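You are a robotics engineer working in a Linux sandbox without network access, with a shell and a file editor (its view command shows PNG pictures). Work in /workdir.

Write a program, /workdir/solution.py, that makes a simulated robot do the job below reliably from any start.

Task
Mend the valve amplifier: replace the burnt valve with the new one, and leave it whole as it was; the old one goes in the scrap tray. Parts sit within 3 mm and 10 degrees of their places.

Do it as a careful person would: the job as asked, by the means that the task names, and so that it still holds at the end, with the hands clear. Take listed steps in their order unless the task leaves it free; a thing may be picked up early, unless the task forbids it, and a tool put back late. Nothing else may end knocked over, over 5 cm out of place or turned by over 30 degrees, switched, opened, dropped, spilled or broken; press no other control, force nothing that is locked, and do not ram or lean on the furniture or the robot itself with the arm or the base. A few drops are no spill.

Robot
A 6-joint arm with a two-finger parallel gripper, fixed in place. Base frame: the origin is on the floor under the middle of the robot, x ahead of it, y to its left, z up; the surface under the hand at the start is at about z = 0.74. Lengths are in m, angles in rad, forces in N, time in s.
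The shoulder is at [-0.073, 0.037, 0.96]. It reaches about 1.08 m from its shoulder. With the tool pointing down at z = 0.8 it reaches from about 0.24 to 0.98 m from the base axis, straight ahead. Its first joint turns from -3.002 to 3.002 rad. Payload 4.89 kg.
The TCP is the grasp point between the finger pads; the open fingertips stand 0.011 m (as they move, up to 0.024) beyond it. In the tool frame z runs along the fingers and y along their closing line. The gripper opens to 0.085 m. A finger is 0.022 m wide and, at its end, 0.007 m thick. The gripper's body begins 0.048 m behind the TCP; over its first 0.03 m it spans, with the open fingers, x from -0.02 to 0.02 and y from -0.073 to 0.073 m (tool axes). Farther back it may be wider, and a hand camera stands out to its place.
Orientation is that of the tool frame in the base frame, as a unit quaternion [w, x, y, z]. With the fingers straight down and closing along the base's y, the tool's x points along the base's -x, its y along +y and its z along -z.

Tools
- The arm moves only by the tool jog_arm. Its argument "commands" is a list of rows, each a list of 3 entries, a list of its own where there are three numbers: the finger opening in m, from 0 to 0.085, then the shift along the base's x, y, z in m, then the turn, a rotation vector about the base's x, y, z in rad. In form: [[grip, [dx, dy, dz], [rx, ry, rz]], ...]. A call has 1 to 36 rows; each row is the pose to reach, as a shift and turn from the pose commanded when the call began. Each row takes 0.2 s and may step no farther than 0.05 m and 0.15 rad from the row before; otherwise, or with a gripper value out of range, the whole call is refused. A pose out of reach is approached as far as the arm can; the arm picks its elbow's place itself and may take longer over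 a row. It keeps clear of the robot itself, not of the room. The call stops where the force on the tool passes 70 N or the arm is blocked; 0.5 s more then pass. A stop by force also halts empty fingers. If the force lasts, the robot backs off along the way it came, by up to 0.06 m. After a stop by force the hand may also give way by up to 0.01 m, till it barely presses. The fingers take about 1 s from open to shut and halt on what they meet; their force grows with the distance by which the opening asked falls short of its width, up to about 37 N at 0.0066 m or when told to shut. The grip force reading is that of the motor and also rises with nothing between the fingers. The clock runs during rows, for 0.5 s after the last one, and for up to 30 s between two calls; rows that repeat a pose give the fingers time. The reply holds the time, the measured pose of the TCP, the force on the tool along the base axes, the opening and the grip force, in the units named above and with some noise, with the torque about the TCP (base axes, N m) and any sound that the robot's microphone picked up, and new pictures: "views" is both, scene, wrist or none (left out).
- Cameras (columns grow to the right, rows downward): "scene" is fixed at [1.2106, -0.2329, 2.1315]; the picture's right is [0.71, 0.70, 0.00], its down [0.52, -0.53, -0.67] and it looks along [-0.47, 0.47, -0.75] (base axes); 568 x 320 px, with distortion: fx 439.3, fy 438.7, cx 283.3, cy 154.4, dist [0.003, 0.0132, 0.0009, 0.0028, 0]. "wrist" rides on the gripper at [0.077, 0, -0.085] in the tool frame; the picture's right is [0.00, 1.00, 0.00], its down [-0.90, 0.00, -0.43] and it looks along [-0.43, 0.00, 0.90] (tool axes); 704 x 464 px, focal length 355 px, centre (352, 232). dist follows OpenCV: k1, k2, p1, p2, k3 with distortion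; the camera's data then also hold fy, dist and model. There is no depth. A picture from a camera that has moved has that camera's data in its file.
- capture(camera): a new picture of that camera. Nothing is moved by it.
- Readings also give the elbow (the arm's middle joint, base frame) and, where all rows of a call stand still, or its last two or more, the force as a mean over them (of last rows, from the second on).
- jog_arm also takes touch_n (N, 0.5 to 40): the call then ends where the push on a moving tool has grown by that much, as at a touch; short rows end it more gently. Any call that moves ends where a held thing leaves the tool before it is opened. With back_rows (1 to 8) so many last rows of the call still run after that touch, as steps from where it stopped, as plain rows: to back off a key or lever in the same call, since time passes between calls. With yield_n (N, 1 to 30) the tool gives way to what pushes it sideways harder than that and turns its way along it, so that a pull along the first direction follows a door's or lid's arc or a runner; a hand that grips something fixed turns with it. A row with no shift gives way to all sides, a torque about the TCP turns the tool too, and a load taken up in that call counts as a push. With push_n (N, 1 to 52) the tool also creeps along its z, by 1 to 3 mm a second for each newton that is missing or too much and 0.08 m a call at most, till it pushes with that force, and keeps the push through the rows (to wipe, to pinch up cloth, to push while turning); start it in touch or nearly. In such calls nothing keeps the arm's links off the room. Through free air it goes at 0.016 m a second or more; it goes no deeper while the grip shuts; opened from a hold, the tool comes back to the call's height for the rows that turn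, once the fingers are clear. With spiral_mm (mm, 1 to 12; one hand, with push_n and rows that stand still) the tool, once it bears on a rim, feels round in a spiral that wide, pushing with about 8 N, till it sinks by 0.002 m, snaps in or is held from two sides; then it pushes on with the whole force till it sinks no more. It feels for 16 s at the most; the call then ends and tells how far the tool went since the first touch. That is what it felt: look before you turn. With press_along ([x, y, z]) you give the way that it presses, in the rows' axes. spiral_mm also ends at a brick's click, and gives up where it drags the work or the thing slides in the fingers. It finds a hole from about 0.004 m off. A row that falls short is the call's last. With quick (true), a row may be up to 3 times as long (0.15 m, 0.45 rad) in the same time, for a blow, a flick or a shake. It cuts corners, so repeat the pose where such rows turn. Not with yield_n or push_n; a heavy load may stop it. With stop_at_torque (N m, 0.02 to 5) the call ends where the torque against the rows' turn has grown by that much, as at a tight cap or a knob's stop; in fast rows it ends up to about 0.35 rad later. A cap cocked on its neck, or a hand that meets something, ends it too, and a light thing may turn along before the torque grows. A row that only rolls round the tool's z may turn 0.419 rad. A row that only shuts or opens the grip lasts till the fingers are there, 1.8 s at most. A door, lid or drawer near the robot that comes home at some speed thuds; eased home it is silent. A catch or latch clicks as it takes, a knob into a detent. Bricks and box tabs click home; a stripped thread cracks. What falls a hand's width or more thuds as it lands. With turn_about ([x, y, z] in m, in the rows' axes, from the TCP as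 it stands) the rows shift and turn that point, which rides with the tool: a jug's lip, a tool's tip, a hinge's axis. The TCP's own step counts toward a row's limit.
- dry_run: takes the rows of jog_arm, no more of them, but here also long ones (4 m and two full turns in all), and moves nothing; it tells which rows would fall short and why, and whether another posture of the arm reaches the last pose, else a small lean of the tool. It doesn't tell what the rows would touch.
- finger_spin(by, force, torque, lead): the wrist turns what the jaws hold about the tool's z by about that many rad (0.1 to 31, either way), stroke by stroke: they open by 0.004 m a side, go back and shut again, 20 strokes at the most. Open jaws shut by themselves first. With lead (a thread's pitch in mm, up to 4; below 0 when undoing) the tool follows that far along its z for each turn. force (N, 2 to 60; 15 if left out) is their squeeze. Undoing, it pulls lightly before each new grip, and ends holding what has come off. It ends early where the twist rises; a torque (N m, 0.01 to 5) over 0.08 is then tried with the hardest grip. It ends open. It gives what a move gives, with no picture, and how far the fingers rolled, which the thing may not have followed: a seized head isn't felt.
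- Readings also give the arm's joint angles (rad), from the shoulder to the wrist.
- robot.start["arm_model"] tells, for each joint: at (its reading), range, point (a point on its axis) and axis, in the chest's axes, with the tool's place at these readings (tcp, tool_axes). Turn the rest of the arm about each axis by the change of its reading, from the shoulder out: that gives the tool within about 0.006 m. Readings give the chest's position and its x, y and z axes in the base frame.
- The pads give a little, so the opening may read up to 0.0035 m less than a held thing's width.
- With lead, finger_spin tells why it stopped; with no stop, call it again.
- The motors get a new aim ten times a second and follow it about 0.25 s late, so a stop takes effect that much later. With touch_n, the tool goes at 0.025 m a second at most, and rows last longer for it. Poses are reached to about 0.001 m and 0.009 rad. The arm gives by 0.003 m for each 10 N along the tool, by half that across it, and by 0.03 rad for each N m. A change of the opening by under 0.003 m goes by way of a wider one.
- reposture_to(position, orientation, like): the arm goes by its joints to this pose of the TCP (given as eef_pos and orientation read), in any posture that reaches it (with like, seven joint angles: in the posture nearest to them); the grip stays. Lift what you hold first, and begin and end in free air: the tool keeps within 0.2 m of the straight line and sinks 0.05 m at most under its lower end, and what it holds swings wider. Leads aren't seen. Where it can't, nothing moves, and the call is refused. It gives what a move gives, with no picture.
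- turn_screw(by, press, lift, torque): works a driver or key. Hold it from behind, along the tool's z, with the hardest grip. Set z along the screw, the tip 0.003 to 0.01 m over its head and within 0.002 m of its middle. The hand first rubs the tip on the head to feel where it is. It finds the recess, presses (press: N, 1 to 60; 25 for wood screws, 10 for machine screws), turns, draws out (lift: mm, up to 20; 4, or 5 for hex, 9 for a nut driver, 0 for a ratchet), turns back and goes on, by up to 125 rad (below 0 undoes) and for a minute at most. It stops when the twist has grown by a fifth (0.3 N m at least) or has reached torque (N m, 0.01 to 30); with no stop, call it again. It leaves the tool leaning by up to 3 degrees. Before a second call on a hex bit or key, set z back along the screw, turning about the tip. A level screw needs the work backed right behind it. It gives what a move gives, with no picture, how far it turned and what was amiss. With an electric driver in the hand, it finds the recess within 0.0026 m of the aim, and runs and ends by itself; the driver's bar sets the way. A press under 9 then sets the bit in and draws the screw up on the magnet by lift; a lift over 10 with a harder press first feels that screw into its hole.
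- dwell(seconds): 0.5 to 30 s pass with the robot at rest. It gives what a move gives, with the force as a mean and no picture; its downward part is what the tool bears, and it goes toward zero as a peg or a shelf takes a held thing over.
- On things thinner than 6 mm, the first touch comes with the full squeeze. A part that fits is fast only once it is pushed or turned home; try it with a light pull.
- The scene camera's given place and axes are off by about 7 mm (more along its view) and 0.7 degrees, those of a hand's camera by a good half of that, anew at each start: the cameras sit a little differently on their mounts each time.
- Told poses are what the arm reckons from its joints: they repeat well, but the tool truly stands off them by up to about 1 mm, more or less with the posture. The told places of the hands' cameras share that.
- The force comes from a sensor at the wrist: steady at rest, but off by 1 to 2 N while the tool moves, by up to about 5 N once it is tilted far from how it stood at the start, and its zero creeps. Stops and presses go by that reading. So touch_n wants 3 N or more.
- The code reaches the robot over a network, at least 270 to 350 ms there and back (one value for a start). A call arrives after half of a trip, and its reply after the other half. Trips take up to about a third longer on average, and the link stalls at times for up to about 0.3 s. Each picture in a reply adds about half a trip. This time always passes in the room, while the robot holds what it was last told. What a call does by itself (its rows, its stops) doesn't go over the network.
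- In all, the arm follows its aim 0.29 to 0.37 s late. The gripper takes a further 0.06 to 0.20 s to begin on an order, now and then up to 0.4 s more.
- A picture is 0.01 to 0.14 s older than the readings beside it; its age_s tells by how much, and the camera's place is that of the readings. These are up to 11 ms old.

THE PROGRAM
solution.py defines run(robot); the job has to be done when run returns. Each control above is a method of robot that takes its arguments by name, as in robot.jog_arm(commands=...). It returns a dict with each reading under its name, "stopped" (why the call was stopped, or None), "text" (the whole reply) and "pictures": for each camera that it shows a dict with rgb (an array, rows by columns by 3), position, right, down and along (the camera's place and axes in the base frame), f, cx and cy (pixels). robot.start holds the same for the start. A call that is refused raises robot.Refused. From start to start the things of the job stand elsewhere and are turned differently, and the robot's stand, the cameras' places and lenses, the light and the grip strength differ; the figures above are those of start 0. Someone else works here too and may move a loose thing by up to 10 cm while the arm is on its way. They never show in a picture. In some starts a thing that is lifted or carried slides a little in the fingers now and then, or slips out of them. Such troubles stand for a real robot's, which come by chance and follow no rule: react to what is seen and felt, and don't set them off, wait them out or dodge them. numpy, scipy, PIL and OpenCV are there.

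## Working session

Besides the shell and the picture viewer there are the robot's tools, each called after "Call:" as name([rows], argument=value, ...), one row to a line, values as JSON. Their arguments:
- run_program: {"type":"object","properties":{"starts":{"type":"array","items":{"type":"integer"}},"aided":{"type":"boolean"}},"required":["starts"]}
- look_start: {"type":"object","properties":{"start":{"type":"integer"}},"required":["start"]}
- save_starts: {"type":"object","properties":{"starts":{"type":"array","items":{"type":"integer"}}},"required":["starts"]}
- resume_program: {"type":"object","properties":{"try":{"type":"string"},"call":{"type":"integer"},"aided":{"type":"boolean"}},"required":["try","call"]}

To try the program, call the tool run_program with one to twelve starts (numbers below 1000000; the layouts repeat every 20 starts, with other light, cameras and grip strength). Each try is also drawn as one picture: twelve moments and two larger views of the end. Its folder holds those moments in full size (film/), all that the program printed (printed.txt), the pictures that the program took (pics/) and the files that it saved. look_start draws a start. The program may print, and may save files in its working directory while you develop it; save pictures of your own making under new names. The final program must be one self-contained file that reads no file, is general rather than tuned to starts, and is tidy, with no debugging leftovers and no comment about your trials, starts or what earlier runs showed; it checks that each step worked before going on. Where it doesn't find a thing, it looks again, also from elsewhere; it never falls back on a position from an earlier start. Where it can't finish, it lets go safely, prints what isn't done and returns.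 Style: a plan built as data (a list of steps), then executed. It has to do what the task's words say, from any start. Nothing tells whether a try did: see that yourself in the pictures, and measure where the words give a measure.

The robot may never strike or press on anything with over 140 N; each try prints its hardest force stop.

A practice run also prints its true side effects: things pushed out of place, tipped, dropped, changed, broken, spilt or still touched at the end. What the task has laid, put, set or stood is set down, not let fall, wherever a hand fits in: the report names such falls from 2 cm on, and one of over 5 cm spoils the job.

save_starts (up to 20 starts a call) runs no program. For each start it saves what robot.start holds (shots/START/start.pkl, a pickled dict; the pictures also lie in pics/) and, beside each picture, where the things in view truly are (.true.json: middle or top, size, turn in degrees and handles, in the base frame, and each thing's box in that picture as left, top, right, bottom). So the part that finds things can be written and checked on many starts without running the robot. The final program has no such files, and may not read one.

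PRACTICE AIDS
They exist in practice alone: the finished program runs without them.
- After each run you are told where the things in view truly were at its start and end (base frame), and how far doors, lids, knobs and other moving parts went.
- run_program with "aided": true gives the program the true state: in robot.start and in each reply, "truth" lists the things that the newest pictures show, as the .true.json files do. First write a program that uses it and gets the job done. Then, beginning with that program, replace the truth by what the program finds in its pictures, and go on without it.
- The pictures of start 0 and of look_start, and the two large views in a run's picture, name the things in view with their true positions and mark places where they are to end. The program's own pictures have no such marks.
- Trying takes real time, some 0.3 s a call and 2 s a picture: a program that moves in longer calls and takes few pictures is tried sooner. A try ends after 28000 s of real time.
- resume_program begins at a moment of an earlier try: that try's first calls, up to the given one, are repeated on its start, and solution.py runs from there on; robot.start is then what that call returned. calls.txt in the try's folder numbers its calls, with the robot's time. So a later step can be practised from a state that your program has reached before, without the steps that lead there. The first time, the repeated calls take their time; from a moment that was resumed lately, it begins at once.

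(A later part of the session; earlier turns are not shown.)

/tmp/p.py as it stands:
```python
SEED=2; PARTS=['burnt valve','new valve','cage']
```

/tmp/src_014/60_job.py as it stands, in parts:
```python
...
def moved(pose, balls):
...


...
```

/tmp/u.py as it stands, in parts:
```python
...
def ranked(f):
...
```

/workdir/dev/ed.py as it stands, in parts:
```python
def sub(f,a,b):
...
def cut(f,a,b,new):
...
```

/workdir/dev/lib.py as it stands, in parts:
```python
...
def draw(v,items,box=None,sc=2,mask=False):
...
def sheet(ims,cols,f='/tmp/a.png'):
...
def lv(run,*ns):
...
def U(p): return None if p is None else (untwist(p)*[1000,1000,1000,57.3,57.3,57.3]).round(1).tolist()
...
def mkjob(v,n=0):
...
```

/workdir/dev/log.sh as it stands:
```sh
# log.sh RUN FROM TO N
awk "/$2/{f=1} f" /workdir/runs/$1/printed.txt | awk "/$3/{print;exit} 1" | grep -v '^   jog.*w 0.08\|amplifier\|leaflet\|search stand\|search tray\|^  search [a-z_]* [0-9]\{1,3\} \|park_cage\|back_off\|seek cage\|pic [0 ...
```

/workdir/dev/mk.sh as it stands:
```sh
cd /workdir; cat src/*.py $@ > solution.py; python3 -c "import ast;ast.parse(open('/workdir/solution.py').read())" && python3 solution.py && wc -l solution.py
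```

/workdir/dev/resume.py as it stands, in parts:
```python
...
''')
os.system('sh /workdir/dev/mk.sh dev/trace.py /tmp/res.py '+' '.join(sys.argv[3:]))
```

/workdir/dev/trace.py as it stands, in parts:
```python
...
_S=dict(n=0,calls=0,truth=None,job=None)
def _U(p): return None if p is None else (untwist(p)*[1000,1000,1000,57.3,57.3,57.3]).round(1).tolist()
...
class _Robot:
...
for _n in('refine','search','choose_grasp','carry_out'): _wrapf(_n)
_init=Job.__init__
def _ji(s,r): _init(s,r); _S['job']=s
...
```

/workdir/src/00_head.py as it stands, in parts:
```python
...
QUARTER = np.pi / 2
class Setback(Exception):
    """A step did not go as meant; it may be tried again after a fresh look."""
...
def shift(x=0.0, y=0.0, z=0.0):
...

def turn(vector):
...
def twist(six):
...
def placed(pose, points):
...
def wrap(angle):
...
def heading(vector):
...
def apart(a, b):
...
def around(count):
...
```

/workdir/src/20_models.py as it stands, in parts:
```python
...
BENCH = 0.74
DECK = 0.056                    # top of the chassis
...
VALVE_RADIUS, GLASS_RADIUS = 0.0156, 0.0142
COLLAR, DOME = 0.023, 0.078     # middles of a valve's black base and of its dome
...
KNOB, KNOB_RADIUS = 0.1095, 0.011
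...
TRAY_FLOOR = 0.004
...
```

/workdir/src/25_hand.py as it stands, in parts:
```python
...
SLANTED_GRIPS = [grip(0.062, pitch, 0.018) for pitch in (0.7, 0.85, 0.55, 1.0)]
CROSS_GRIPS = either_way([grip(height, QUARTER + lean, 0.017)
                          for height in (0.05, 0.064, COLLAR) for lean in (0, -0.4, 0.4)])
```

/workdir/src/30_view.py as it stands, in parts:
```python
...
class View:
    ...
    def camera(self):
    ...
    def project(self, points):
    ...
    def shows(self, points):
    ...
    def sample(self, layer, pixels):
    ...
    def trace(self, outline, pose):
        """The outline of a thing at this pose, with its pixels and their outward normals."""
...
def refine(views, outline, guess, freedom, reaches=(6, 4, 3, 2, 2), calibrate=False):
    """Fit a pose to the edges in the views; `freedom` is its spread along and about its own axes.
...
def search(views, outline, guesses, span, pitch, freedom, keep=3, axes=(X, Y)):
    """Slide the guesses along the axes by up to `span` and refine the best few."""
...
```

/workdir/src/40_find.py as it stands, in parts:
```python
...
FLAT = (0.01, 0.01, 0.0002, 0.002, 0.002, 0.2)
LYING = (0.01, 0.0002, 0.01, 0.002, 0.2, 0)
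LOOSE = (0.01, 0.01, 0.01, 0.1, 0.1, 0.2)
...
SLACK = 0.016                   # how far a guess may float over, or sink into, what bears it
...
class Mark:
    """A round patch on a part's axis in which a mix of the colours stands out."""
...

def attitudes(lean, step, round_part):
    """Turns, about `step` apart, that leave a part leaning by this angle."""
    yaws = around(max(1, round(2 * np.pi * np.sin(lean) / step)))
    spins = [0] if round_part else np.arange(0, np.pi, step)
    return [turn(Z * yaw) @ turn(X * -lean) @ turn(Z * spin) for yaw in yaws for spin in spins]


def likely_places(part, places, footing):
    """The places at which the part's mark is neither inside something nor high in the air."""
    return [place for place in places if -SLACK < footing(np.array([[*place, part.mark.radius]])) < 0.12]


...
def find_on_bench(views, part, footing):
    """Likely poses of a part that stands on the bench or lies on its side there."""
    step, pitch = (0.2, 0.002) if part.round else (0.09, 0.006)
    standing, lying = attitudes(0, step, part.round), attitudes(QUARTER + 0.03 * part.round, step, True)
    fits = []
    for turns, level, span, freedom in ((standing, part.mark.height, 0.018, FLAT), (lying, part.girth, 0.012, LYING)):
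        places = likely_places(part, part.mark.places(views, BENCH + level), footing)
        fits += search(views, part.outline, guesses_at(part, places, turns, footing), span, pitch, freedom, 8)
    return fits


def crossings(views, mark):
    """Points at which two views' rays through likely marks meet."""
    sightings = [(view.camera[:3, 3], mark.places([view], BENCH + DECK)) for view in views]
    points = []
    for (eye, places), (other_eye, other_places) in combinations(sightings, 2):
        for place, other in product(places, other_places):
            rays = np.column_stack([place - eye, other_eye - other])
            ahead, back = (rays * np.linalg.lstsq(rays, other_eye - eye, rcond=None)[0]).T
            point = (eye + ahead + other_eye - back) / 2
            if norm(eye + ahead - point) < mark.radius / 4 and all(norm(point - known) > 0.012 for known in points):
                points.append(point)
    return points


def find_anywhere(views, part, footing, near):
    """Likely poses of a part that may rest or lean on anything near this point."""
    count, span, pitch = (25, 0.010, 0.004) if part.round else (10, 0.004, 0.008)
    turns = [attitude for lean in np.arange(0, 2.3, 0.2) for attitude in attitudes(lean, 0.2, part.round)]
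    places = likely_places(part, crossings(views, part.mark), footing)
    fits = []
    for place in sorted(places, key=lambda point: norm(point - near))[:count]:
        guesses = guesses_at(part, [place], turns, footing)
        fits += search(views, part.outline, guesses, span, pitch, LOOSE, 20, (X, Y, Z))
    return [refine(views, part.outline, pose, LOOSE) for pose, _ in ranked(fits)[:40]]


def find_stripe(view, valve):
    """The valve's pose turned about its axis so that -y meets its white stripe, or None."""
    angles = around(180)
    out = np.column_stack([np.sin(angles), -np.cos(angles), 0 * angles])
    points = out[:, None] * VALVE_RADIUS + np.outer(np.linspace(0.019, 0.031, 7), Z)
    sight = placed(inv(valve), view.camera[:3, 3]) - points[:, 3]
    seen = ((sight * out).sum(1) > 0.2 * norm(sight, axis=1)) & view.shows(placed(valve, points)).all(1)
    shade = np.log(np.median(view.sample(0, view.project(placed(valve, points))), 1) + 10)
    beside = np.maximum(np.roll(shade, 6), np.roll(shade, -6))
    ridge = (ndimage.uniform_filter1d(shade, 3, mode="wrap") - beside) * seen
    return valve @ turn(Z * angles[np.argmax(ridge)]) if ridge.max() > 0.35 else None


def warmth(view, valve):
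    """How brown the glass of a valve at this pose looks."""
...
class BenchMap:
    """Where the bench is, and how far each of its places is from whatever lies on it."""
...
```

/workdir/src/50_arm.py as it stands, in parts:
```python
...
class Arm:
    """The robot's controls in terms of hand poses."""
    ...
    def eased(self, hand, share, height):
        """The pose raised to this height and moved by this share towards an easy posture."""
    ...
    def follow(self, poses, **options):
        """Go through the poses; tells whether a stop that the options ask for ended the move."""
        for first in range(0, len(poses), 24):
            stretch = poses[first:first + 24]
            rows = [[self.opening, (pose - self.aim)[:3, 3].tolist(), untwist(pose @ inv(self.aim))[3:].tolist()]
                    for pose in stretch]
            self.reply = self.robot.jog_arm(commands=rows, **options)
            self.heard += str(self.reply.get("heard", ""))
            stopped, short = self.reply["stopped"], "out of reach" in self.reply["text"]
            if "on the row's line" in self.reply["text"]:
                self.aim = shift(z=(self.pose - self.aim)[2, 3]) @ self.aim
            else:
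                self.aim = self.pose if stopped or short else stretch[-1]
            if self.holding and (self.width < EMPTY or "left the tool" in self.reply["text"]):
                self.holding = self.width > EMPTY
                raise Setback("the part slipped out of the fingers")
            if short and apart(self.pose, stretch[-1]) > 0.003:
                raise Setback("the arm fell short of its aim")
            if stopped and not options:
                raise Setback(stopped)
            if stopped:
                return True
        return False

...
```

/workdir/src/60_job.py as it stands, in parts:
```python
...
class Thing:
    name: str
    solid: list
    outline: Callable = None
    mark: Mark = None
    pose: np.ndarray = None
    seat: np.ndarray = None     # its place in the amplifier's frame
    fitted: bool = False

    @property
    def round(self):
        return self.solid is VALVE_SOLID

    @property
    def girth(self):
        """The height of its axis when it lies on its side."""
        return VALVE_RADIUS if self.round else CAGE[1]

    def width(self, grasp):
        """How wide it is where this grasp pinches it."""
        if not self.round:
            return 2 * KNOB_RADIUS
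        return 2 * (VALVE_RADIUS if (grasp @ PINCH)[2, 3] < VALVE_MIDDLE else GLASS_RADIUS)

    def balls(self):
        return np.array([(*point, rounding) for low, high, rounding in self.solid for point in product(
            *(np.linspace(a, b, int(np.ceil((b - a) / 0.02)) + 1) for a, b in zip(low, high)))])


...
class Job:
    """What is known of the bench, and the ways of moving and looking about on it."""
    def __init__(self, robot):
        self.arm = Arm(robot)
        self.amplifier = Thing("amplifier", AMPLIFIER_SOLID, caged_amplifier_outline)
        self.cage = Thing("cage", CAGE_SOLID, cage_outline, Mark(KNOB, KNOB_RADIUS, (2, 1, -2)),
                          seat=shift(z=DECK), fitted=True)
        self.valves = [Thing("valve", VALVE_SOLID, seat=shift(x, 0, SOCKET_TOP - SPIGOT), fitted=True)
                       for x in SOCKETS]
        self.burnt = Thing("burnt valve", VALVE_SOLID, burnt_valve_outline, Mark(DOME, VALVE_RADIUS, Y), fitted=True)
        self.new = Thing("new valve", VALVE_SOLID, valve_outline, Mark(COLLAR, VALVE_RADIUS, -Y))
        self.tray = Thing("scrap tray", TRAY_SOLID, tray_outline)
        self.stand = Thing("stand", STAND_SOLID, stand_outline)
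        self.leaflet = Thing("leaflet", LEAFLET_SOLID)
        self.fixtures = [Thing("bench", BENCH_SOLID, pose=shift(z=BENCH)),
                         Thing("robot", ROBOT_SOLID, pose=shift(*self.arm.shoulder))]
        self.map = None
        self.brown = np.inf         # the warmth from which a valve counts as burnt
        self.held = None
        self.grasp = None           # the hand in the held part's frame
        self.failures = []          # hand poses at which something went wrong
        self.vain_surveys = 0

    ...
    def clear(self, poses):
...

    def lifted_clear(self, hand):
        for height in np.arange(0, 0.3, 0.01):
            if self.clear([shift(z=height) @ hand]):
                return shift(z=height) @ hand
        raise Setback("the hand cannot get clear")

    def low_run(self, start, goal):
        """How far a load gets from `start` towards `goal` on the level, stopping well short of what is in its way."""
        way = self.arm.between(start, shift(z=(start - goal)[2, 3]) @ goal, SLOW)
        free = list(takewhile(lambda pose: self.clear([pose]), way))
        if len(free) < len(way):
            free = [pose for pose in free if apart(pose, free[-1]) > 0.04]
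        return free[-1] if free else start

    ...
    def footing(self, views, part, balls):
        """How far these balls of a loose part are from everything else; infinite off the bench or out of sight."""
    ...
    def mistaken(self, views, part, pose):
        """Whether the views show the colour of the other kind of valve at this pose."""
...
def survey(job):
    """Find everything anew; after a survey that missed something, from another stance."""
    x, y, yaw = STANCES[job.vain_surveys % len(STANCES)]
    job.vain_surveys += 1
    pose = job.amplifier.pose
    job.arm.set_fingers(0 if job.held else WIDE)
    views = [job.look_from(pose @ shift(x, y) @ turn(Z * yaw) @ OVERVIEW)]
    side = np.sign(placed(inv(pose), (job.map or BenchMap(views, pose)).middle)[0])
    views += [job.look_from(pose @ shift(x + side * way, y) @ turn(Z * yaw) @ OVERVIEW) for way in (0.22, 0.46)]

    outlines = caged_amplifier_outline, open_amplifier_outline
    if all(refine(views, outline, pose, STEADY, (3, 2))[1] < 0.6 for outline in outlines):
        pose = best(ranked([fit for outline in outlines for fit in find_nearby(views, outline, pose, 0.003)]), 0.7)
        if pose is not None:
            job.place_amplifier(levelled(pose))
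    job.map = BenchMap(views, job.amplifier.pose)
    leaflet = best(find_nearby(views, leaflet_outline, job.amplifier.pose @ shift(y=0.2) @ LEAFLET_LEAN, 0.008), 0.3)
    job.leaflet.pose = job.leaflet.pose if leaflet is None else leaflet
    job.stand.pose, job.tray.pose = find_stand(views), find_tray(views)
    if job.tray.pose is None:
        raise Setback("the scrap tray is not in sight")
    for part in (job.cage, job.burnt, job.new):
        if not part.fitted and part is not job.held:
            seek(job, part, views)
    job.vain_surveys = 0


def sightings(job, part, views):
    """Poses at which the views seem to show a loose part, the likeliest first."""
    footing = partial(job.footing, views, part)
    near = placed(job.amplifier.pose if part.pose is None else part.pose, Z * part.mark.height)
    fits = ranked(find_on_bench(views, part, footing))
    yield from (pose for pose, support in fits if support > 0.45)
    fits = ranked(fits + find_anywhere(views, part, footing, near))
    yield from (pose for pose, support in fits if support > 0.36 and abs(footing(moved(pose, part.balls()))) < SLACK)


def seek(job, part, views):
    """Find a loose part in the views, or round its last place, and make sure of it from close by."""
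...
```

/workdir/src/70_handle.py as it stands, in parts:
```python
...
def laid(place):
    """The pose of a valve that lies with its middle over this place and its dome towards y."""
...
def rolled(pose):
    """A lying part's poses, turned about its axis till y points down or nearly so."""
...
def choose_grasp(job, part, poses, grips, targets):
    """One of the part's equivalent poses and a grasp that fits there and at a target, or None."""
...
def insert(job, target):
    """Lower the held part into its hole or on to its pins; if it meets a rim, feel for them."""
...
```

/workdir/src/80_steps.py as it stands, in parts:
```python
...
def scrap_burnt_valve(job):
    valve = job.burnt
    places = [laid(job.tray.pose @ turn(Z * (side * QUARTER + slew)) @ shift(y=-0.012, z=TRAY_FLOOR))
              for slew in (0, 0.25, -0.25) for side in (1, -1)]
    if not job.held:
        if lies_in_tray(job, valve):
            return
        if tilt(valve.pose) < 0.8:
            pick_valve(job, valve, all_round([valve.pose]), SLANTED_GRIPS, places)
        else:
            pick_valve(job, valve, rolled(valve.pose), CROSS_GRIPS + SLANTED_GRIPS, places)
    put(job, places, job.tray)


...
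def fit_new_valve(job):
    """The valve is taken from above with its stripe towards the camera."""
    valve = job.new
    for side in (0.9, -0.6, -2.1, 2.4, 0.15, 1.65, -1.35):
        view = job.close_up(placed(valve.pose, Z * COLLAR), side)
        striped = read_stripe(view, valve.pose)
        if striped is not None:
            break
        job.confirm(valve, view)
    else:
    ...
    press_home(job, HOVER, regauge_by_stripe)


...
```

View /tmp/a.png

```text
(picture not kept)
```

```bash
cd /workdir && cat > /tmp/s.py <<'E'
exec(open('/workdir/dev/lib.py').read())
import re
def ridge_of(view,valve,lim):
    angles = around(180)
    out = np.column_stack([np.sin(angles), -np.cos(angles), 0 * angles])
    points = out[:, None] * VALVE_RADIUS + np.outer(np.linspace(0.019, 0.031, 7), Z)
    sight = placed(inv(valve), view.camera[:3, 3]) - points[:, 3]
    seen = ((sight * out).sum(1) > lim * norm(sight, axis=1)) & view.shows(placed(valve, points)).all(1)
    shade = np.log(np.median(view.sample(0, view.project(placed(valve, points))), 1) + 10)
    o=[]
    for k in (6,10):
        beside = np.maximum(np.roll(shade, k), np.roll(shade, -k))
        ridge = (ndimage.uniform_filter1d(shade, 3, mode="wrap") - beside) * seen
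        o+=[ridge.max(),np.degrees(wrap(angles[ridge.argmax()]))]
    return o
R=[]
for run in sorted(glob.glob('runs/01[249]_*')+glob.glob('runs/02[03]_*')):
    txt=open(run+'/printed.txt').read()
    for m in re.finditer('> fit_new_valve',txt):
        seg=txt[m.end():]; seg=seg[:re.search('choose|Setback',seg).start()]
        for n in re.findall(r'pic (\d+)',seg):
            v,=lv(run[5:],int(n)); t=[x for x in v.D['truth'] if x['name']=='valve'][-1]; p=v.poses['new valve']
            if norm(p[:2,3]-t['centre'][:2])>0.01: continue
            T=shift(*p[:3,3])@turn(Z*np.radians(t['yaw'])); eye=placed(inv(T),v.camera[:3,3])
            R.append([abs(np.degrees(wrap(heading(eye)+QUARTER)))]+ridge_of(v,T,0.15))
R=np.array(sorted(R)); np.set_printoptions(precision=2)
print(R[R[:,0]<80]); print(R[R[:,0]>=80][:,[1,3]].max(0),(R[:,0]>=80).sum())
E
OMP_NUM_THREADS=1 python3 /tmp/s.py; grep -o 'pic [0-9]*' runs/023_start136/printed.txt | awk '$2>59' | head -8 | tr '\n' ' '
```

```text
[[   0.94    1.02    2.      0.88    4.  ]
 [   2.6     1.04    4.      0.88    4.  ]
 [   8.83    1.09    0.      0.92    0.  ]
 [   8.97    0.96    6.      0.93    4.  ]
 [   9.36    0.98    2.      0.88    0.  ]
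 [   9.45    1.38   -2.      1.37    0.  ]
 [   9.98    1.1     2.      0.95    2.  ]
 [  10.77    0.88    2.      0.87    2.  ]
 [  11.07    1.21    0.      1.4     0.  ]
 [  11.07    1.17    0.      0.98    2.  ]
 [  11.1     1.43    0.      1.3     0.  ]
 [  11.38    0.99    2.      0.88    0.  ]
 [  12.92    0.83    4.      0.8     4.  ]
 [  16.2     1.33    0.      1.19    0.  ]
 [  16.65    1.08    2.      1.02    4.  ]
 [  17.34    1.17    0.      1.1     2.  ]
 [  17.8     0.9     0.      0.74    2.  ]
 [  19.49    0.94    2.      0.78    2.  ]
 [  20.14    0.83    2.      0.67    4.  ]
 [  21.38    1.14   -2.      1.01    0.  ]
 [  21.74    1.01    0.      0.78    2.  ]
 [  21.77    1.18    6.      0.97    6.  ]
 [  22.11    1.18   -2.      1.08    0.  ]
 [  23.81    0.95    0.      1.05    4.  ]
 [  23.82    1.08   -2.      1.02    0.  ]
 [  23.85    0.85    0.      1.03    2.  ]
 [  25.57    0.85    2.      0.64    2.  ]
 [  26.99    1.07    0.      0.98   -4.  ]
 [  27.65    0.93    4.      0.93    2.  ]
 [  30.44    0.53    2.      0.64    0.  ]
 [  30.5     0.88    4.      0.99    2.  ]
 [  30.53    0.97    4.      1.01    0.  ]
 [  31.04    1.09    6.      0.94    4.  ]
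 [  31.22    0.8     4.      0.83    2.  ]
 [  31.91    1.06   -8.      1.2    -6.  ]
 [  32.06    0.57    0.      0.47    2.  ]
 [  34.21    0.89   -2.      1.09    0.  ]
 [  34.56    0.94   -4.      1.17   -2.  ]
 [  37.67    0.84   -8.      1.19   -6.  ]
 [  44.69    0.93    2.      1.15    0.  ]
 [  44.83    0.51   -2.      0.37    2.  ]
 [  44.9     0.51   -2.      0.44    0.  ]
 [  45.05    0.59    4.      0.82    2.  ]
 [  46.64    0.61    2.      0.85    0.  ]
 [  48.42    0.4     6.      0.46    4.  ]
 [  48.51    0.32    2.      0.35    2.  ]
 [  48.66    0.57    4.      0.81    2.  ]
 [  49.7     0.45    6.      0.76    4.  ]
 [  52.4     0.59    2.      0.82    0.  ]
 [  53.69    0.2    -4.      0.22    0.  ]
 [  53.72    0.25    0.      0.23    0.  ]
 [  62.06    0.06    2.      0.34    2.  ]
 [  62.31    0.07    2.      0.25    2.  ]
 [  62.65    0.03    2.      0.39    2.  ]
 [  63.91    0.06    0.      0.43    0.  ]
 [  64.5    -0.      2.      0.14    0.  ]
 [  64.51    0.13    0.      0.17    0.  ]
 [  65.85   -0.      0.      0.02  130.  ]
 [  69.76   -0.      0.      0.    134.  ]
 [  70.88    0.      0.      0.      0.  ]
 [  71.91   -0.      0.     -0.      0.  ]
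 [  71.97   -0.      0.      0.      0.  ]
 [  72.17    0.06  136.      0.16  136.  ]
 [  72.43    0.09  136.      0.16  134.  ]
 [  74.42    0.      0.      0.      0.  ]
 [  74.57   -0.      0.      0.11  138.  ]
 [  74.6    -0.      0.      0.      0.  ]
 [  74.71    0.      0.      0.      0.  ]
 [  74.96    0.01   74.      0.      0.  ]
 [  75.43    0.    -76.      0.09 -140.  ]
 [  76.03    0.      0.      0.      0.  ]
 [  77.27    0.      0.      0.07  142.  ]
 [  77.39    0.      0.      0.01  142.  ]]
[0.07 0.16] 63
pic 62 pic 64 pic 66 pic 68 pic 70 pic 72 pic 74 pic 76 
```

```bash
cd /workdir && python3 - <<'E'
import sys; sys.path.insert(0,'dev')
from ed import *
sub('src/40_find.py','np.maximum(np.roll(shade, 6), np.roll(shade, -6))','np.maximum(np.roll(shade, 9), np.roll(shade, -9))')
sub('src/40_find.py','> 0.2 * norm(sight, axis=1)','> 0.15 * norm(sight, axis=1)')
sub('src/40_find.py','if ridge.max() > 0.35 else','if ridge.max() > 0.3 else')
sub('src/80_steps.py','(0.9, -0.6, -2.1, 2.4, 0.15, 1.65, -1.35)','(0.9, -0.65, -2.2, 2.45, -3.0, 1.7, 0.1, -1.45)')
E
python3 dev/mont.py /tmp/a.png 3 0.7 runs/023_start136/v0{62,64,66,68,70,72}.pkl
```

```text
(no output)
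```

View /tmp/a.png

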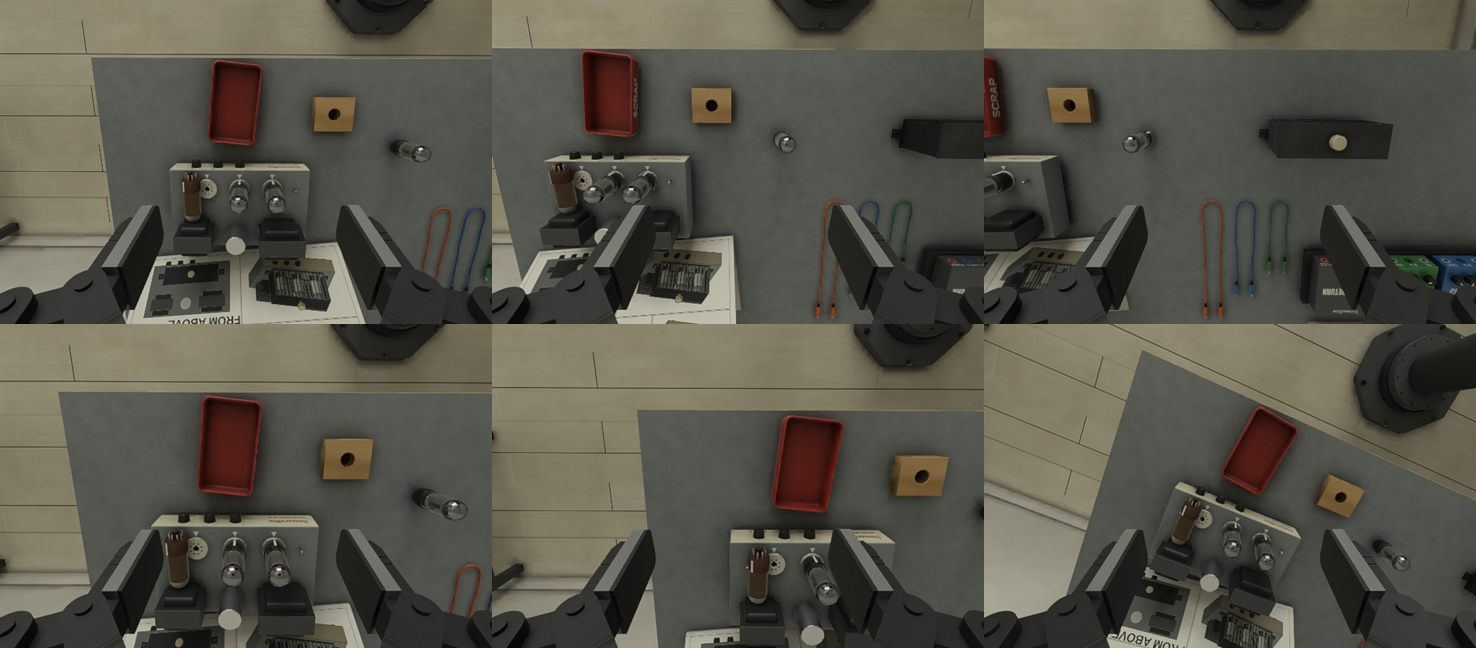

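```bash
cd /workdir && python3 - <<'E'
import sys; sys.path.insert(0,'dev')
from ed import *
f='src/40_find.py'
cut(f,'def likely_places','def crossings','''def likely_places(mark, places, footing):
    """The places at which the mark is neither inside something nor high in the air."""
    return [place for place in places if -SLACK < footing(np.array([[*place, mark.radius]])) < 0.12]


def guesses_at(part, mark, places, turns, footing):
    """The poses, with the mark at one of the places, in which something bears the part."""
    balls = part.balls()
    poses = [shift(*place) @ attitude @ shift(z=-mark.height) for place in places for attitude in turns]
    return [pose for pose in poses if abs(footing(moved(pose, balls))) < SLACK]


def find_on_bench(views, part, footing):
    """Likely poses of a part that stands on the bench or lies on its side there."""
    step, pitch = (0.2, 0.002) if part.round else (0.09, 0.006)
    standing, lying = attitudes(0, step, part.round), attitudes(QUARTER + 0.03 * part.round, step, True)
    fits = []
    for mark in part.marks:
        for turns, level, span, freedom in ((standing, mark.height, 0.018, FLAT), (lying, part.girth, 0.012, LYING)):
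            places = likely_places(mark, mark.places(views, BENCH + level), footing)
            guesses = guesses_at(part, mark, places, turns, footing)
            fits += search(views, part.outline, guesses, span, pitch, freedom, 8)
    return fits


''')
cut(f,'''    places = likely_places(part, crossings''','''    return [refine(views, part.outline, pose, LOOSE)''','''    fits = []
    for mark in part.marks:
        places = likely_places(mark, crossings(views, mark), footing)
        for place in sorted(places, key=lambda point: norm(point - placed(near, Z * mark.height)))[:count]:
            guesses = guesses_at(part, mark, [place], turns, footing)
            fits += search(views, part.outline, guesses, span, pitch, LOOSE, 20, (X, Y, Z))
''')
sub(f,'on anything near this point."""','on anything near this pose."""')
f='src/60_job.py'
sub(f,'    mark: Mark = None\n','    marks: tuple = ()\n')
sub(f,'''cage_outline, Mark(KNOB, KNOB_RADIUS, (2, 1, -2)),
                          seat=shift(z=DECK), fitted=True)''','''cage_outline, (CREAM_KNOB,), seat=shift(z=DECK), fitted=True)''')
sub(f,'Mark(DOME, VALVE_RADIUS, Y)','(PALE_DOME, BROWN_GLASS)')
sub(f,'Mark(COLLAR, VALVE_RADIUS, -Y)','(BLACK_BASE,)')
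sub(f,'''    near = placed(job.amplifier.pose if part.pose is None else part.pose, Z * part.mark.height)
''','''    near = job.amplifier.pose if part.pose is None else part.pose
''')
sub('src/40_find.py','''def attitudes(''','''CREAM_KNOB = Mark(KNOB, KNOB_RADIUS, (2, 1, -2))
PALE_DOME = Mark(DOME, VALVE_RADIUS, (0, 1, 0))
BROWN_GLASS = Mark(0.054, VALVE_RADIUS, (0, 1.5, -1.5))
BLACK_BASE = Mark(COLLAR, VALVE_RADIUS, (0, -1, 0))


def attitudes(''')
# survey with a valve in hand
sub(f,'''    job.map = BenchMap(views, job.amplifier.pose)
''','')
sub(f,'''    for part in (job.cage, job.burnt, job.new):
        if not part.fitted and part is not job.held:
            seek(job, part, views)
''','''    if not job.held:
        job.map = BenchMap(views, job.amplifier.pose)
        for part in (job.cage, job.burnt, job.new):
            if not part.fitted:
                seek(job, part, views)
''')
sub(f,'''    """Find everything anew; after a survey that missed something, from another stance."""''','''    """Find everything anew; after a survey that missed something, from another stance.

    A valve in the hand hides the middle of the picture, so then only the large things are sought.
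    """''')
cut(f,'    def lifted_clear','    def low_run','''    def lifted_clear(self, hand):
        for share, height in product((0, 0.1, 0.3), np.arange(0, 0.3, 0.01)):
            pose = self.arm.eased(hand, share, hand[2, 3] + height)
            if self.clear([pose]):
                return pose
        raise Setback("the hand cannot get clear")

''')
sub('src/50_arm.py','''                self.aim = self.pose if stopped or short else stretch[-1]''','''                self.aim = self.pose if stopped or short or apart(self.pose, stretch[-1]) > 0.0025 else stretch[-1]''')
sub('dev/trace.py','''_init=Job.__init__''','''_fo=Arm.follow
def _f2(s,poses,**o):
    try: return _fo(s,poses,**o)
    finally:
        if poses and not s.reply['stopped'] and apart(s.pose,poses[-1])>0.0013: print('   DEV',((s.pose-poses[-1])[:3,3]*1000).round(1))
Arm.follow=_f2
_init=Job.__init__''')
E
cat > /tmp/ev4.py <<'E'
exec(open('/workdir/dev/lib.py').read())
import re
from multiprocessing import Pool
def one(a):
    run,ns,name=a
    vs=lv(run,*ns); job=mkjob(vs[-1]); job.map=BenchMap(vs[:3],job.amplifier.pose); part=getattr(job,name)
    t=[x for x in vs[-1].D['truth'] if x['name']=={'new':'valve','burnt':'burnt valve','cage':'valve cage'}[name]][-1]
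    ok=partial(job.footing,vs,part)
    if job.burnt.pose is not None: job.valves.pop(); job.brown=(warmth(vs[0],job.valves[1].pose))+12
    o=f'{run} {ns[0]} {name} {t["centre"]} {t["tilt"]} '
    for fn in (find_on_bench,find_anywhere):
        t0=time.process_time(); fits=ranked(fn(vs,part,ok,*[part.pose] if fn is find_anywhere else [])); mid=Z*(0.058 if name=='cage' else 0.046)
        d=[(norm(placed(p,mid)-t['centre']),s) for p,s in fits if abs(ok(moved(p,part.balls())))<SLACK and not job.mistaken(vs,part,p)]
        T=max([(round(float(s),2),round(e*1000)) for e,s in d if e<0.012],default=None)
        o+=f"| T {T} F {max([s for e,s in d if e>0.02],default=0):.2f} {time.process_time()-t0:.0f}s "
        if T and T[0]>0.45: break
    return o
J=[]
for run in sorted(sum([glob.glob('runs/'+a) for a in sys.argv[2:]],[])):
    txt=open(run+'/printed.txt').read(); done=set()
    for m in re.finditer(r'> survey',txt):
        seg=txt[m.end():]; seg=seg[:re.search('\n >|Setback|STEP',seg).start()]; ns=[int(x) for x in re.findall(r'pic (\d+)',seg)[:3]]
        for k in re.finditer(r'fit seek (\w+).*\n   jog',seg):
            name={'valve':'new','burnt_valve':'burnt','cage':'cage'}[k[1]]; ex=[int(x) for x in re.findall(r'pic (\d+)',seg[k.end():])[:2]]
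            v,=lv(run[5:],ex[-1]); t=[x for x in v.D['truth'] if x['name']=={'new':'valve','burnt':'burnt valve','cage':'valve cage'}[name]]
            if not t or v.D['read']['gripper_width']<0.05: continue
            key=(name,tuple(t[-1]['centre']))
            if name in sys.argv[1] and key not in done: done.add(key); J.append((run[5:],ns+ex,name))
for r in Pool().imap(one,J): print(r,flush=True)
E
OMP_NUM_THREADS=1 python3 /tmp/ev4.py burnt,new '02[23]_*' 2>&1 | tail -20
```

```text
022_start128 63 burnt [0.663, 0.494, 0.756] 92 | T (0.54, 1) F 0.34 9s 
022_start128 86 burnt [0.662, 0.498, 0.755] 92 | T (0.6, 2) F 0.35 11s 
022_start128 111 burnt [0.658, 0.521, 0.756] 92 | T (0.38, 3) F 0.29 13s | T (0.57, 2) F 0.41 71s 
023_start129 43 new [0.488, 0.473, 0.786] 0 | T (0.45, 1) F 0.23 10s | T (0.37, 8) F 0.24 26s 
023_start129 137 new [0.262, 0.479, 0.786] 0 | T (0.45, 1) F 0.00 11s | T None F 0.28 20s 
023_start130 64 burnt [0.41, 0.462, 0.756] 92 | T (0.67, 0) F 0.40 11s 
023_start130 87 burnt [0.42, 0.463, 0.755] 92 | T (0.76, 1) F 0.20 9s 
023_start130 87 new [0.248, 0.532, 0.786] 0 | T (0.5, 1) F 0.28 10s 
023_start130 118 burnt [0.432, 0.465, 0.755] 92 | T (0.8, 1) F 0.20 9s 
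023_start132 117 new [0.26, 0.54, 0.796] 0 | T None F 0.00 9s | T (0.54, 1) F 0.27 32s 
023_start134 63 burnt [0.636, 0.51, 0.759] 92 | T (0.53, 4) F 0.38 8s 
023_start136 62 burnt [0.663, 0.678, 0.813] 94 | T None F 0.00 7s | T (0.34, 10) F 0.36 64s 
023_start139 132 new [0.528, 0.501, 0.756] 92 | T (0.53, 3) F 0.26 8s 
023_start141 171 burnt [0.568, 0.323, 0.759] 92 | T (0.49, 3) F 0.32 9s 
023_start144 41 new [0.302, 0.603, 0.756] 92 | T (0.71, 2) F 0.42 12s 
```

```bash
cd /workdir && cat > /tmp/s.py <<'E'
exec(open('/workdir/dev/lib.py').read())
vs=lv('023_start136',62,64,66,68,70); job=mkjob(vs[-1],16); job.map=BenchMap(vs[:3],job.amplifier.pose); job.valves.pop(); part=job.burnt
ok=partial(job.footing,vs,part)
T=shift(0.663,0.678,0.813)@turn(Z*np.radians(-4))@turn(X*np.radians(-94))@shift(z=-0.046)
p,s=refine(vs,part.outline,T,LOOSE); print(U(p),U(T),s,ok(moved(p,part.balls())))
for mark in part.marks:
    c=crossings(vs,mark); pl=likely_places(mark,c,ok); pl=sorted(pl,key=lambda q:norm(q-placed(part.pose,Z*mark.height)))
    print(len(c),len(pl),[int(1000*norm(q-placed(T,Z*mark.height))) for q in pl[:25]])
places = [laid(job.tray.pose @ turn(Z * (side * QUARTER + slew)) @ shift(y=-0.012, z=TRAY_FLOOR)) for slew in (0, 0.25, -0.25) for side in (1, -1)]
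print(choose_grasp(job,part,rolled(p),CROSS_GRIPS+SLANTED_GRIPS,places))
sheet([draw(v,[(part.outline,p)],60,4) for v in (vs[0],vs[3],vs[4])],3)
E
OMP_NUM_THREADS=1 python3 /tmp/s.py
```

```text
[662.6, 633.0, 814.0, -93.7, 0.3, 0.7] [659.8, 632.2, 816.2, -94.0, 3.3, -3.1] 0.7746913580246914 -0.006664844274250497
276 97 [84, 152, 154, 155, 123, 103, 164, 119, 131, 131, 119, 162, 121, 179, 183, 63, 182, 185, 86, 51, 152, 207, 101, 198, 84]
116 33 [135, 86, 19, 182, 216, 235, 202, 259, 235, 221, 239, 204, 232, 219, 246, 215, 256, 287, 254, 293, 297, 295, 313, 275, 286]
(array([[ 0.995 ,  0.1002, -0.0052,  0.6626],
       [ 0.0116, -0.0639,  0.9979,  0.633 ],
       [ 0.0996, -0.9929, -0.0647,  0.814 ],
       [ 0.    ,  0.    ,  0.    ,  1.    ]]), array([[ 0.    , -1.    ,  0.    , -0.    ],
       [ 0.3894,  0.    ,  0.9211, -0.0157],
       [-0.9211,  0.    ,  0.3894,  0.0164],
       [ 0.    ,  0.    ,  0.    ,  1.    ]]))
```

View /tmp/a.png

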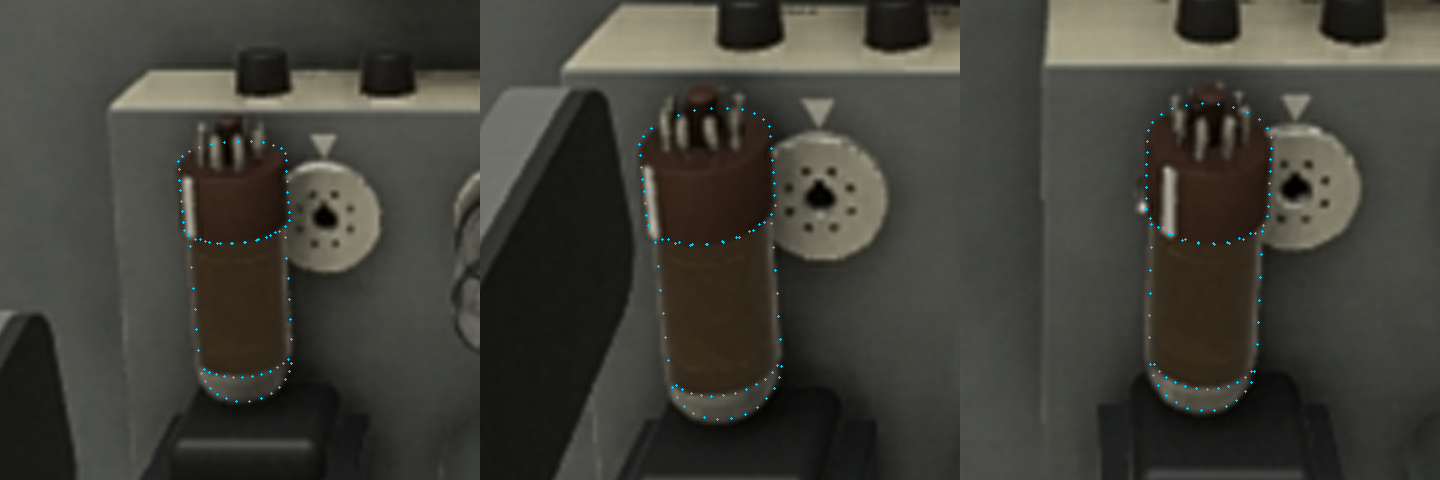

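```bash
cd /workdir && python3 - <<'E'
import sys; sys.path.insert(0,'dev')
from ed import *
f='src/40_find.py'
sub(f,'''def find_on_bench(views, part, footing):
    """Likely poses of a part that stands on the bench or lies on its side there."""''','''def find_on_level(views, part, footing):
    """Likely poses of a part that stands, or lies on its side, on the bench or the chassis."""''')
sub(f,'''    for mark in part.marks:
        for turns, level''','''    for mark, floor in product(part.marks, (BENCH, BENCH + DECK)):
        for turns, level''')
sub(f,'mark.places(views, BENCH + level)','mark.places(views, floor + level)')
sub('src/60_job.py','find_on_bench','find_on_level')
E
sed -i 's/find_on_bench/find_on_level/g' /tmp/ev2.py /tmp/ev4.py; OMP_NUM_THREADS=1 python3 /tmp/ev4.py burnt,cage '023_start1[23][679]' 2>&1 | tail -20
```

```text
023_start127 38 cage [0.48, 0.47, 0.854] 0 | T (0.7, 0) F 0.24 60s 
023_start127 74 cage [-0.08, 0.408, 0.798] 0 | T (0.82, 1) F 0.29 61s 
023_start129 43 cage [0.275, 0.602, 0.798] 0 | T (0.81, 1) F 0.28 63s 
023_start136 62 burnt [0.663, 0.678, 0.813] 94 | T None F 0.29 26s | T (0.34, 10) F 0.36 80s 
023_start139 42 cage [0.29, 0.52, 0.78] 90 | T None F 0.27 71s | T (0.75, 2) F 0.38 56s 
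023_start139 220 cage [0.338, 0.58, 0.768] 90 | T (0.7, 1) F 0.34 58s 
```

```bash
cd /workdir && cat > /tmp/s.py <<'E'
exec(open('/workdir/dev/lib.py').read())
vs=lv('023_start136',62,64,66,68,70); job=mkjob(vs[-1],16); job.map=BenchMap(vs[:3],job.amplifier.pose); job.valves.pop(); part=job.burnt
ok=partial(job.footing,vs,part)
T=twist(np.array([662.6, 633.0, 814.0, -93.7, 0.3, 0.7])/[1000,1000,1000,57.3,57.3,57.3])
for mark in part.marks+(Mark(0.045,VALVE_RADIUS,(1,0,-1)),Mark(0.054,0.02,(0,1.5,-1.5))):
    c=mark.places(vs,BENCH+DECK+part.girth); pl=likely_places(mark,c,ok); q=min(pl,key=lambda q:norm(q-placed(T,Z*mark.height)))
    print(len(c),len(pl),(q-placed(T,Z*mark.height))*1000)
    g=guesses_at(part,mark,[q],attitudes(QUARTER+0.03,0.2,True),ok)
    print(len(g),[(U(p),s) for p,s in search(vs,part.outline,g,0.012,0.002,LYING,3)])
E
OMP_NUM_THREADS=1 python3 /tmp/s.py
```

```text
112 83 [ 14.0373 -33.0564   2.6237]
26 [([656.7, 589.1, 814.0, -91.6, 3.2, -2.7], np.float64(0.2191358024691358)), ([629.4, 594.0, 814.0, -90.0, 20.5, -20.0], np.float64(0.20679012345679013)), ([609.2, 659.4, 813.9, -74.1, 64.7, -62.8], np.float64(0.19243986254295534))]
44 38 [-0.8541 19.682   1.078 ]
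11 [([605.7, 684.0, 813.1, -83.4, 45.1, -43.7], np.float64(0.21604938271604937)), ([711.7, 659.0, 813.2, -86.5, -35.6, 34.0], np.float64(0.2)), ([600.8, 684.5, 813.2, -80.3, 52.6, -50.9], np.float64(0.19753086419753085))]
48 44 [ -4.7969 -14.2368   0.4983]
31 [([662.6, 632.9, 812.8, -91.8, -0.4, 0.4], np.float64(0.7438271604938271)), ([657.8, 632.4, 812.9, -91.7, 3.0, -2.6], np.float64(0.5617283950617284)), ([663.5, 721.9, 812.9, -2.4, -127.8, 124.1], np.float64(0.37666666666666665))]
31 27 [ 1.7009 -0.7015  1.078 ]
25 [([662.6, 632.8, 813.1, -91.8, -0.4, 0.4], np.float64(0.7407407407407407)), ([657.4, 632.3, 813.2, -91.7, 3.2, -2.7], np.float64(0.5709876543209876)), ([622.7, 643.7, 813.2, -89.3, 24.9, -24.0], np.float64(0.3734567901234568))]
```

```bash
cd /workdir && sed -i 's/BROWN_GLASS = Mark(0.054, VALVE_RADIUS,/BROWN_GLASS = Mark(0.054, 0.02,/' src/40_find.py && OMP_NUM_THREADS=1 python3 /tmp/ev4.py burnt '02[23]_*' 2>&1 | tail -20; sh dev/log.sh 023_start139 'DROP now' 'STEP press' 300 | tail -22; grep sits runs/023_start139/printed.txt
```

```text
022_start128 63 burnt [0.663, 0.494, 0.756] 92 | T (0.54, 1) F 0.33 22s 
022_start128 86 burnt [0.662, 0.498, 0.755] 92 | T (0.6, 2) F 0.35 22s 
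022_start128 111 burnt [0.658, 0.521, 0.756] 92 | T (0.38, 3) F 0.30 28s | T (0.57, 2) F 0.41 75s 
023_start130 64 burnt [0.41, 0.462, 0.756] 92 | T (0.67, 1) F 0.39 25s 
023_start130 87 burnt [0.42, 0.463, 0.755] 92 | T (0.76, 1) F 0.14 25s 
023_start130 118 burnt [0.432, 0.465, 0.755] 92 | T (0.79, 1) F 0.23 23s 
023_start134 63 burnt [0.636, 0.51, 0.759] 92 | T (0.51, 3) F 0.40 21s 
023_start136 62 burnt [0.663, 0.678, 0.813] 94 | T (0.74, 2) F 0.29 20s 
023_start141 171 burnt [0.568, 0.323, 0.759] 92 | T (0.49, 3) F 0.32 19s 
   jog 189 t 527.3 4  [639.3, 619.7, 915.5, 89.8, -0.4, 0.1] w 0.0284 28.1 F [-0.6, 0.2, -0.2]  
   pic 190 valve [0.639, 0.618, 0.881] -9.0 0
  fit regauge valve 0.74 [640.2, 617.2, 836.1, 0.4, 0.0, -0.4] d [-0.3, -0.9, 0.7, 0.6, 0.0, -0.2]
  fit read_stripe striped_valve 0.76 [640.2, 617.1, 836.1, 0.3, 0.1, -9.1] d [0.0, -0.1, -0.0, -0.1, 0.0, 1.4]
   jog 191 t 529.2 2  [639.6, 621.5, 914.8, 99.0, -1.2, 0.0] w 0.0284 27.3 F [-0.2, 0.1, 0.1]  
   jog 192 t 531.4 6 4 [639.3, 621.4, 892.4, 99.0, -1.2, 0.0] w 0.0284 27.7 F [-0.1, 0.2, -0.4]  
   pic 193 valve [0.64, 0.619, 0.859] 0.0 1
  fit regauge valve 0.77 [640.8, 618.3, 812.9, -0.4, -0.1, -0.1] d [-0.1, 0.4, -0.8, 0.1, -0.0, -0.1]
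  fit read_stripe striped_valve 0.75 [640.8, 618.3, 812.6, -0.6, -0.1, -0.1] d [0.0, -0.0, -0.3, -0.1, -0.0, 0.0]
   jog 194 t 533.2 1  [639.2, 621.3, 892.5, 99.0, -1.2, 0.0] w 0.0284 27.4 F [0.0, 0.2, -0.3]  
   jog 195 t 534.6 2 4 [638.6, 620.8, 885.4, 99.0, -1.2, 0.0] w 0.0284 27.7 F [-0.1, 0.1, -0.3]  
   jog 196 t 535.8 1  [639.2, 621.5, 882.8, 99.0, -1.2, 0.0] w 0.0284 28.0 F [-0.6, 0.2, -0.6]  
   jog 197 t 540.5 24 5 [638.1, 621.6, 867.0, 99.0, -0.8, 0.2] w 0.0284 27.9 F [-5.5, -0.4, 0.5] snap stopped in row 19: the force on the tool
   jog 198 t 543.4 9 12 [638.1, 621.6, 867.0, 99.0, -0.8, 0.2] w 0.0284 28.1 F [-5.1, -0.9, 2.0]  stopped in row 9: the force on the tool 
   jog 199 t 545.2 1  [638.0, 621.6, 866.9, 99.0, -0.8, 0.2] w 0.0425 0.1 F [-0.33, 0.01, 0.27]  
   jog 200 t 548.8 13  [639.6, 621.8, 916.4, 99.0, -0.8, 0.2] w 0.0425 0.0 F [-0.4, 0.4, -0.5]  
 > check_new_valve 200
   jog 201 t 550.9 5  [639.4, 569.1, 949.5, 90.2, 8.6, 0.2] w 0.0425 0.0 F [-0.3, 0.3, -0.1]  
   pic 202 valve [0.638, 0.62, 0.832] -2.0 0
  fit check_seated striped_valve 0.81 [639.6, 619.1, 785.6, 0.0, -0.1, -2.4] d [0.3, -0.1, -0.1, 0.0, -0.1, -2.5]
The new valve sits 0.3 mm and 2.5 degrees off.
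STEP press the new valve home, stripe to the arrow True call 202
The new valve sits 0.3 mm and 2.5 degrees off.
The cage sits 0.2 mm and 0.1 degrees off.
```

```bash
cd /workdir && cat > dev/drop2.py <<'E'


# ---- development only: lets the cage go over the amplifier, and misplaces one belief, to test the recovery
_jog=_Robot.jog_arm
_D={}
def _jog2(s,**k):
    j=_S['job']
    if not _D:
        rng=np.random.default_rng(int(s.start['pictures']['wrist']['rgb'].sum())+SEED)
        a=rng.uniform(0,6.28); r=rng.uniform(0.02,0.1)
        _D.update(back=rng.random()<0.5,at=rng.uniform(0.002,0.2),done=False,mv=shift(r*np.cos(a),r*np.sin(a)),who=rng.choice(['burnt valve','new valve','none']))
        print('DROP plan',_D['back'],round(_D['at'],3),'MOVE',_D['who'],_U(_D['mv'])[:2])
    if j and j.held is j.cage and not _D['done'] and len(k)==1 and j.new.fitted==_D['back']:
        rows=k['commands']
        for i,r in enumerate(rows):
            d=norm((j.arm.aim[:3,3]+r[1]-j.amplifier.pose[:3,3])[:2])
            if (d<_D['at'])==_D['back']:
                _D['done']=True; print('DROP now',_S['calls']+1)
                k['commands']=rows[:i+1]+[[j.arm.width+0.004,r[1],r[2]]]*3+[[j.arm.width+0.004,(r[1]+Z*h).tolist(),r[2]] for h in (0.01,0.02,0.03)]+[[0,(r[1]+Z*0.03).tolist(),r[2]]]*6
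                out=dict(_jog(s,**k)); out['stopped']=out['stopped'] or 'dropped'; return out
    return _jog(s,**k)
_Robot.jog_arm=_jog2
_pick=pick
def pick(job,part,choice):
    if part.name==_D['who']=='new valve' and choice:
        _D['who']=None; choice=(_D['mv']@choice[0],choice[1])
    _pick(job,part,choice)
_put=put
def put(job,targets,base=None):
    if base and job.held.name==_D['who']:
        _D['who']=None; base.pose=_D['mv']@base.pose; targets=[_D['mv']@t for t in targets]
    _put(job,targets,base)
E
echo "SEED=3" > /tmp/p.py; sh dev/mk.sh dev/trace.py /tmp/p.py dev/drop2.py
```

```text
1660 solution.py
```

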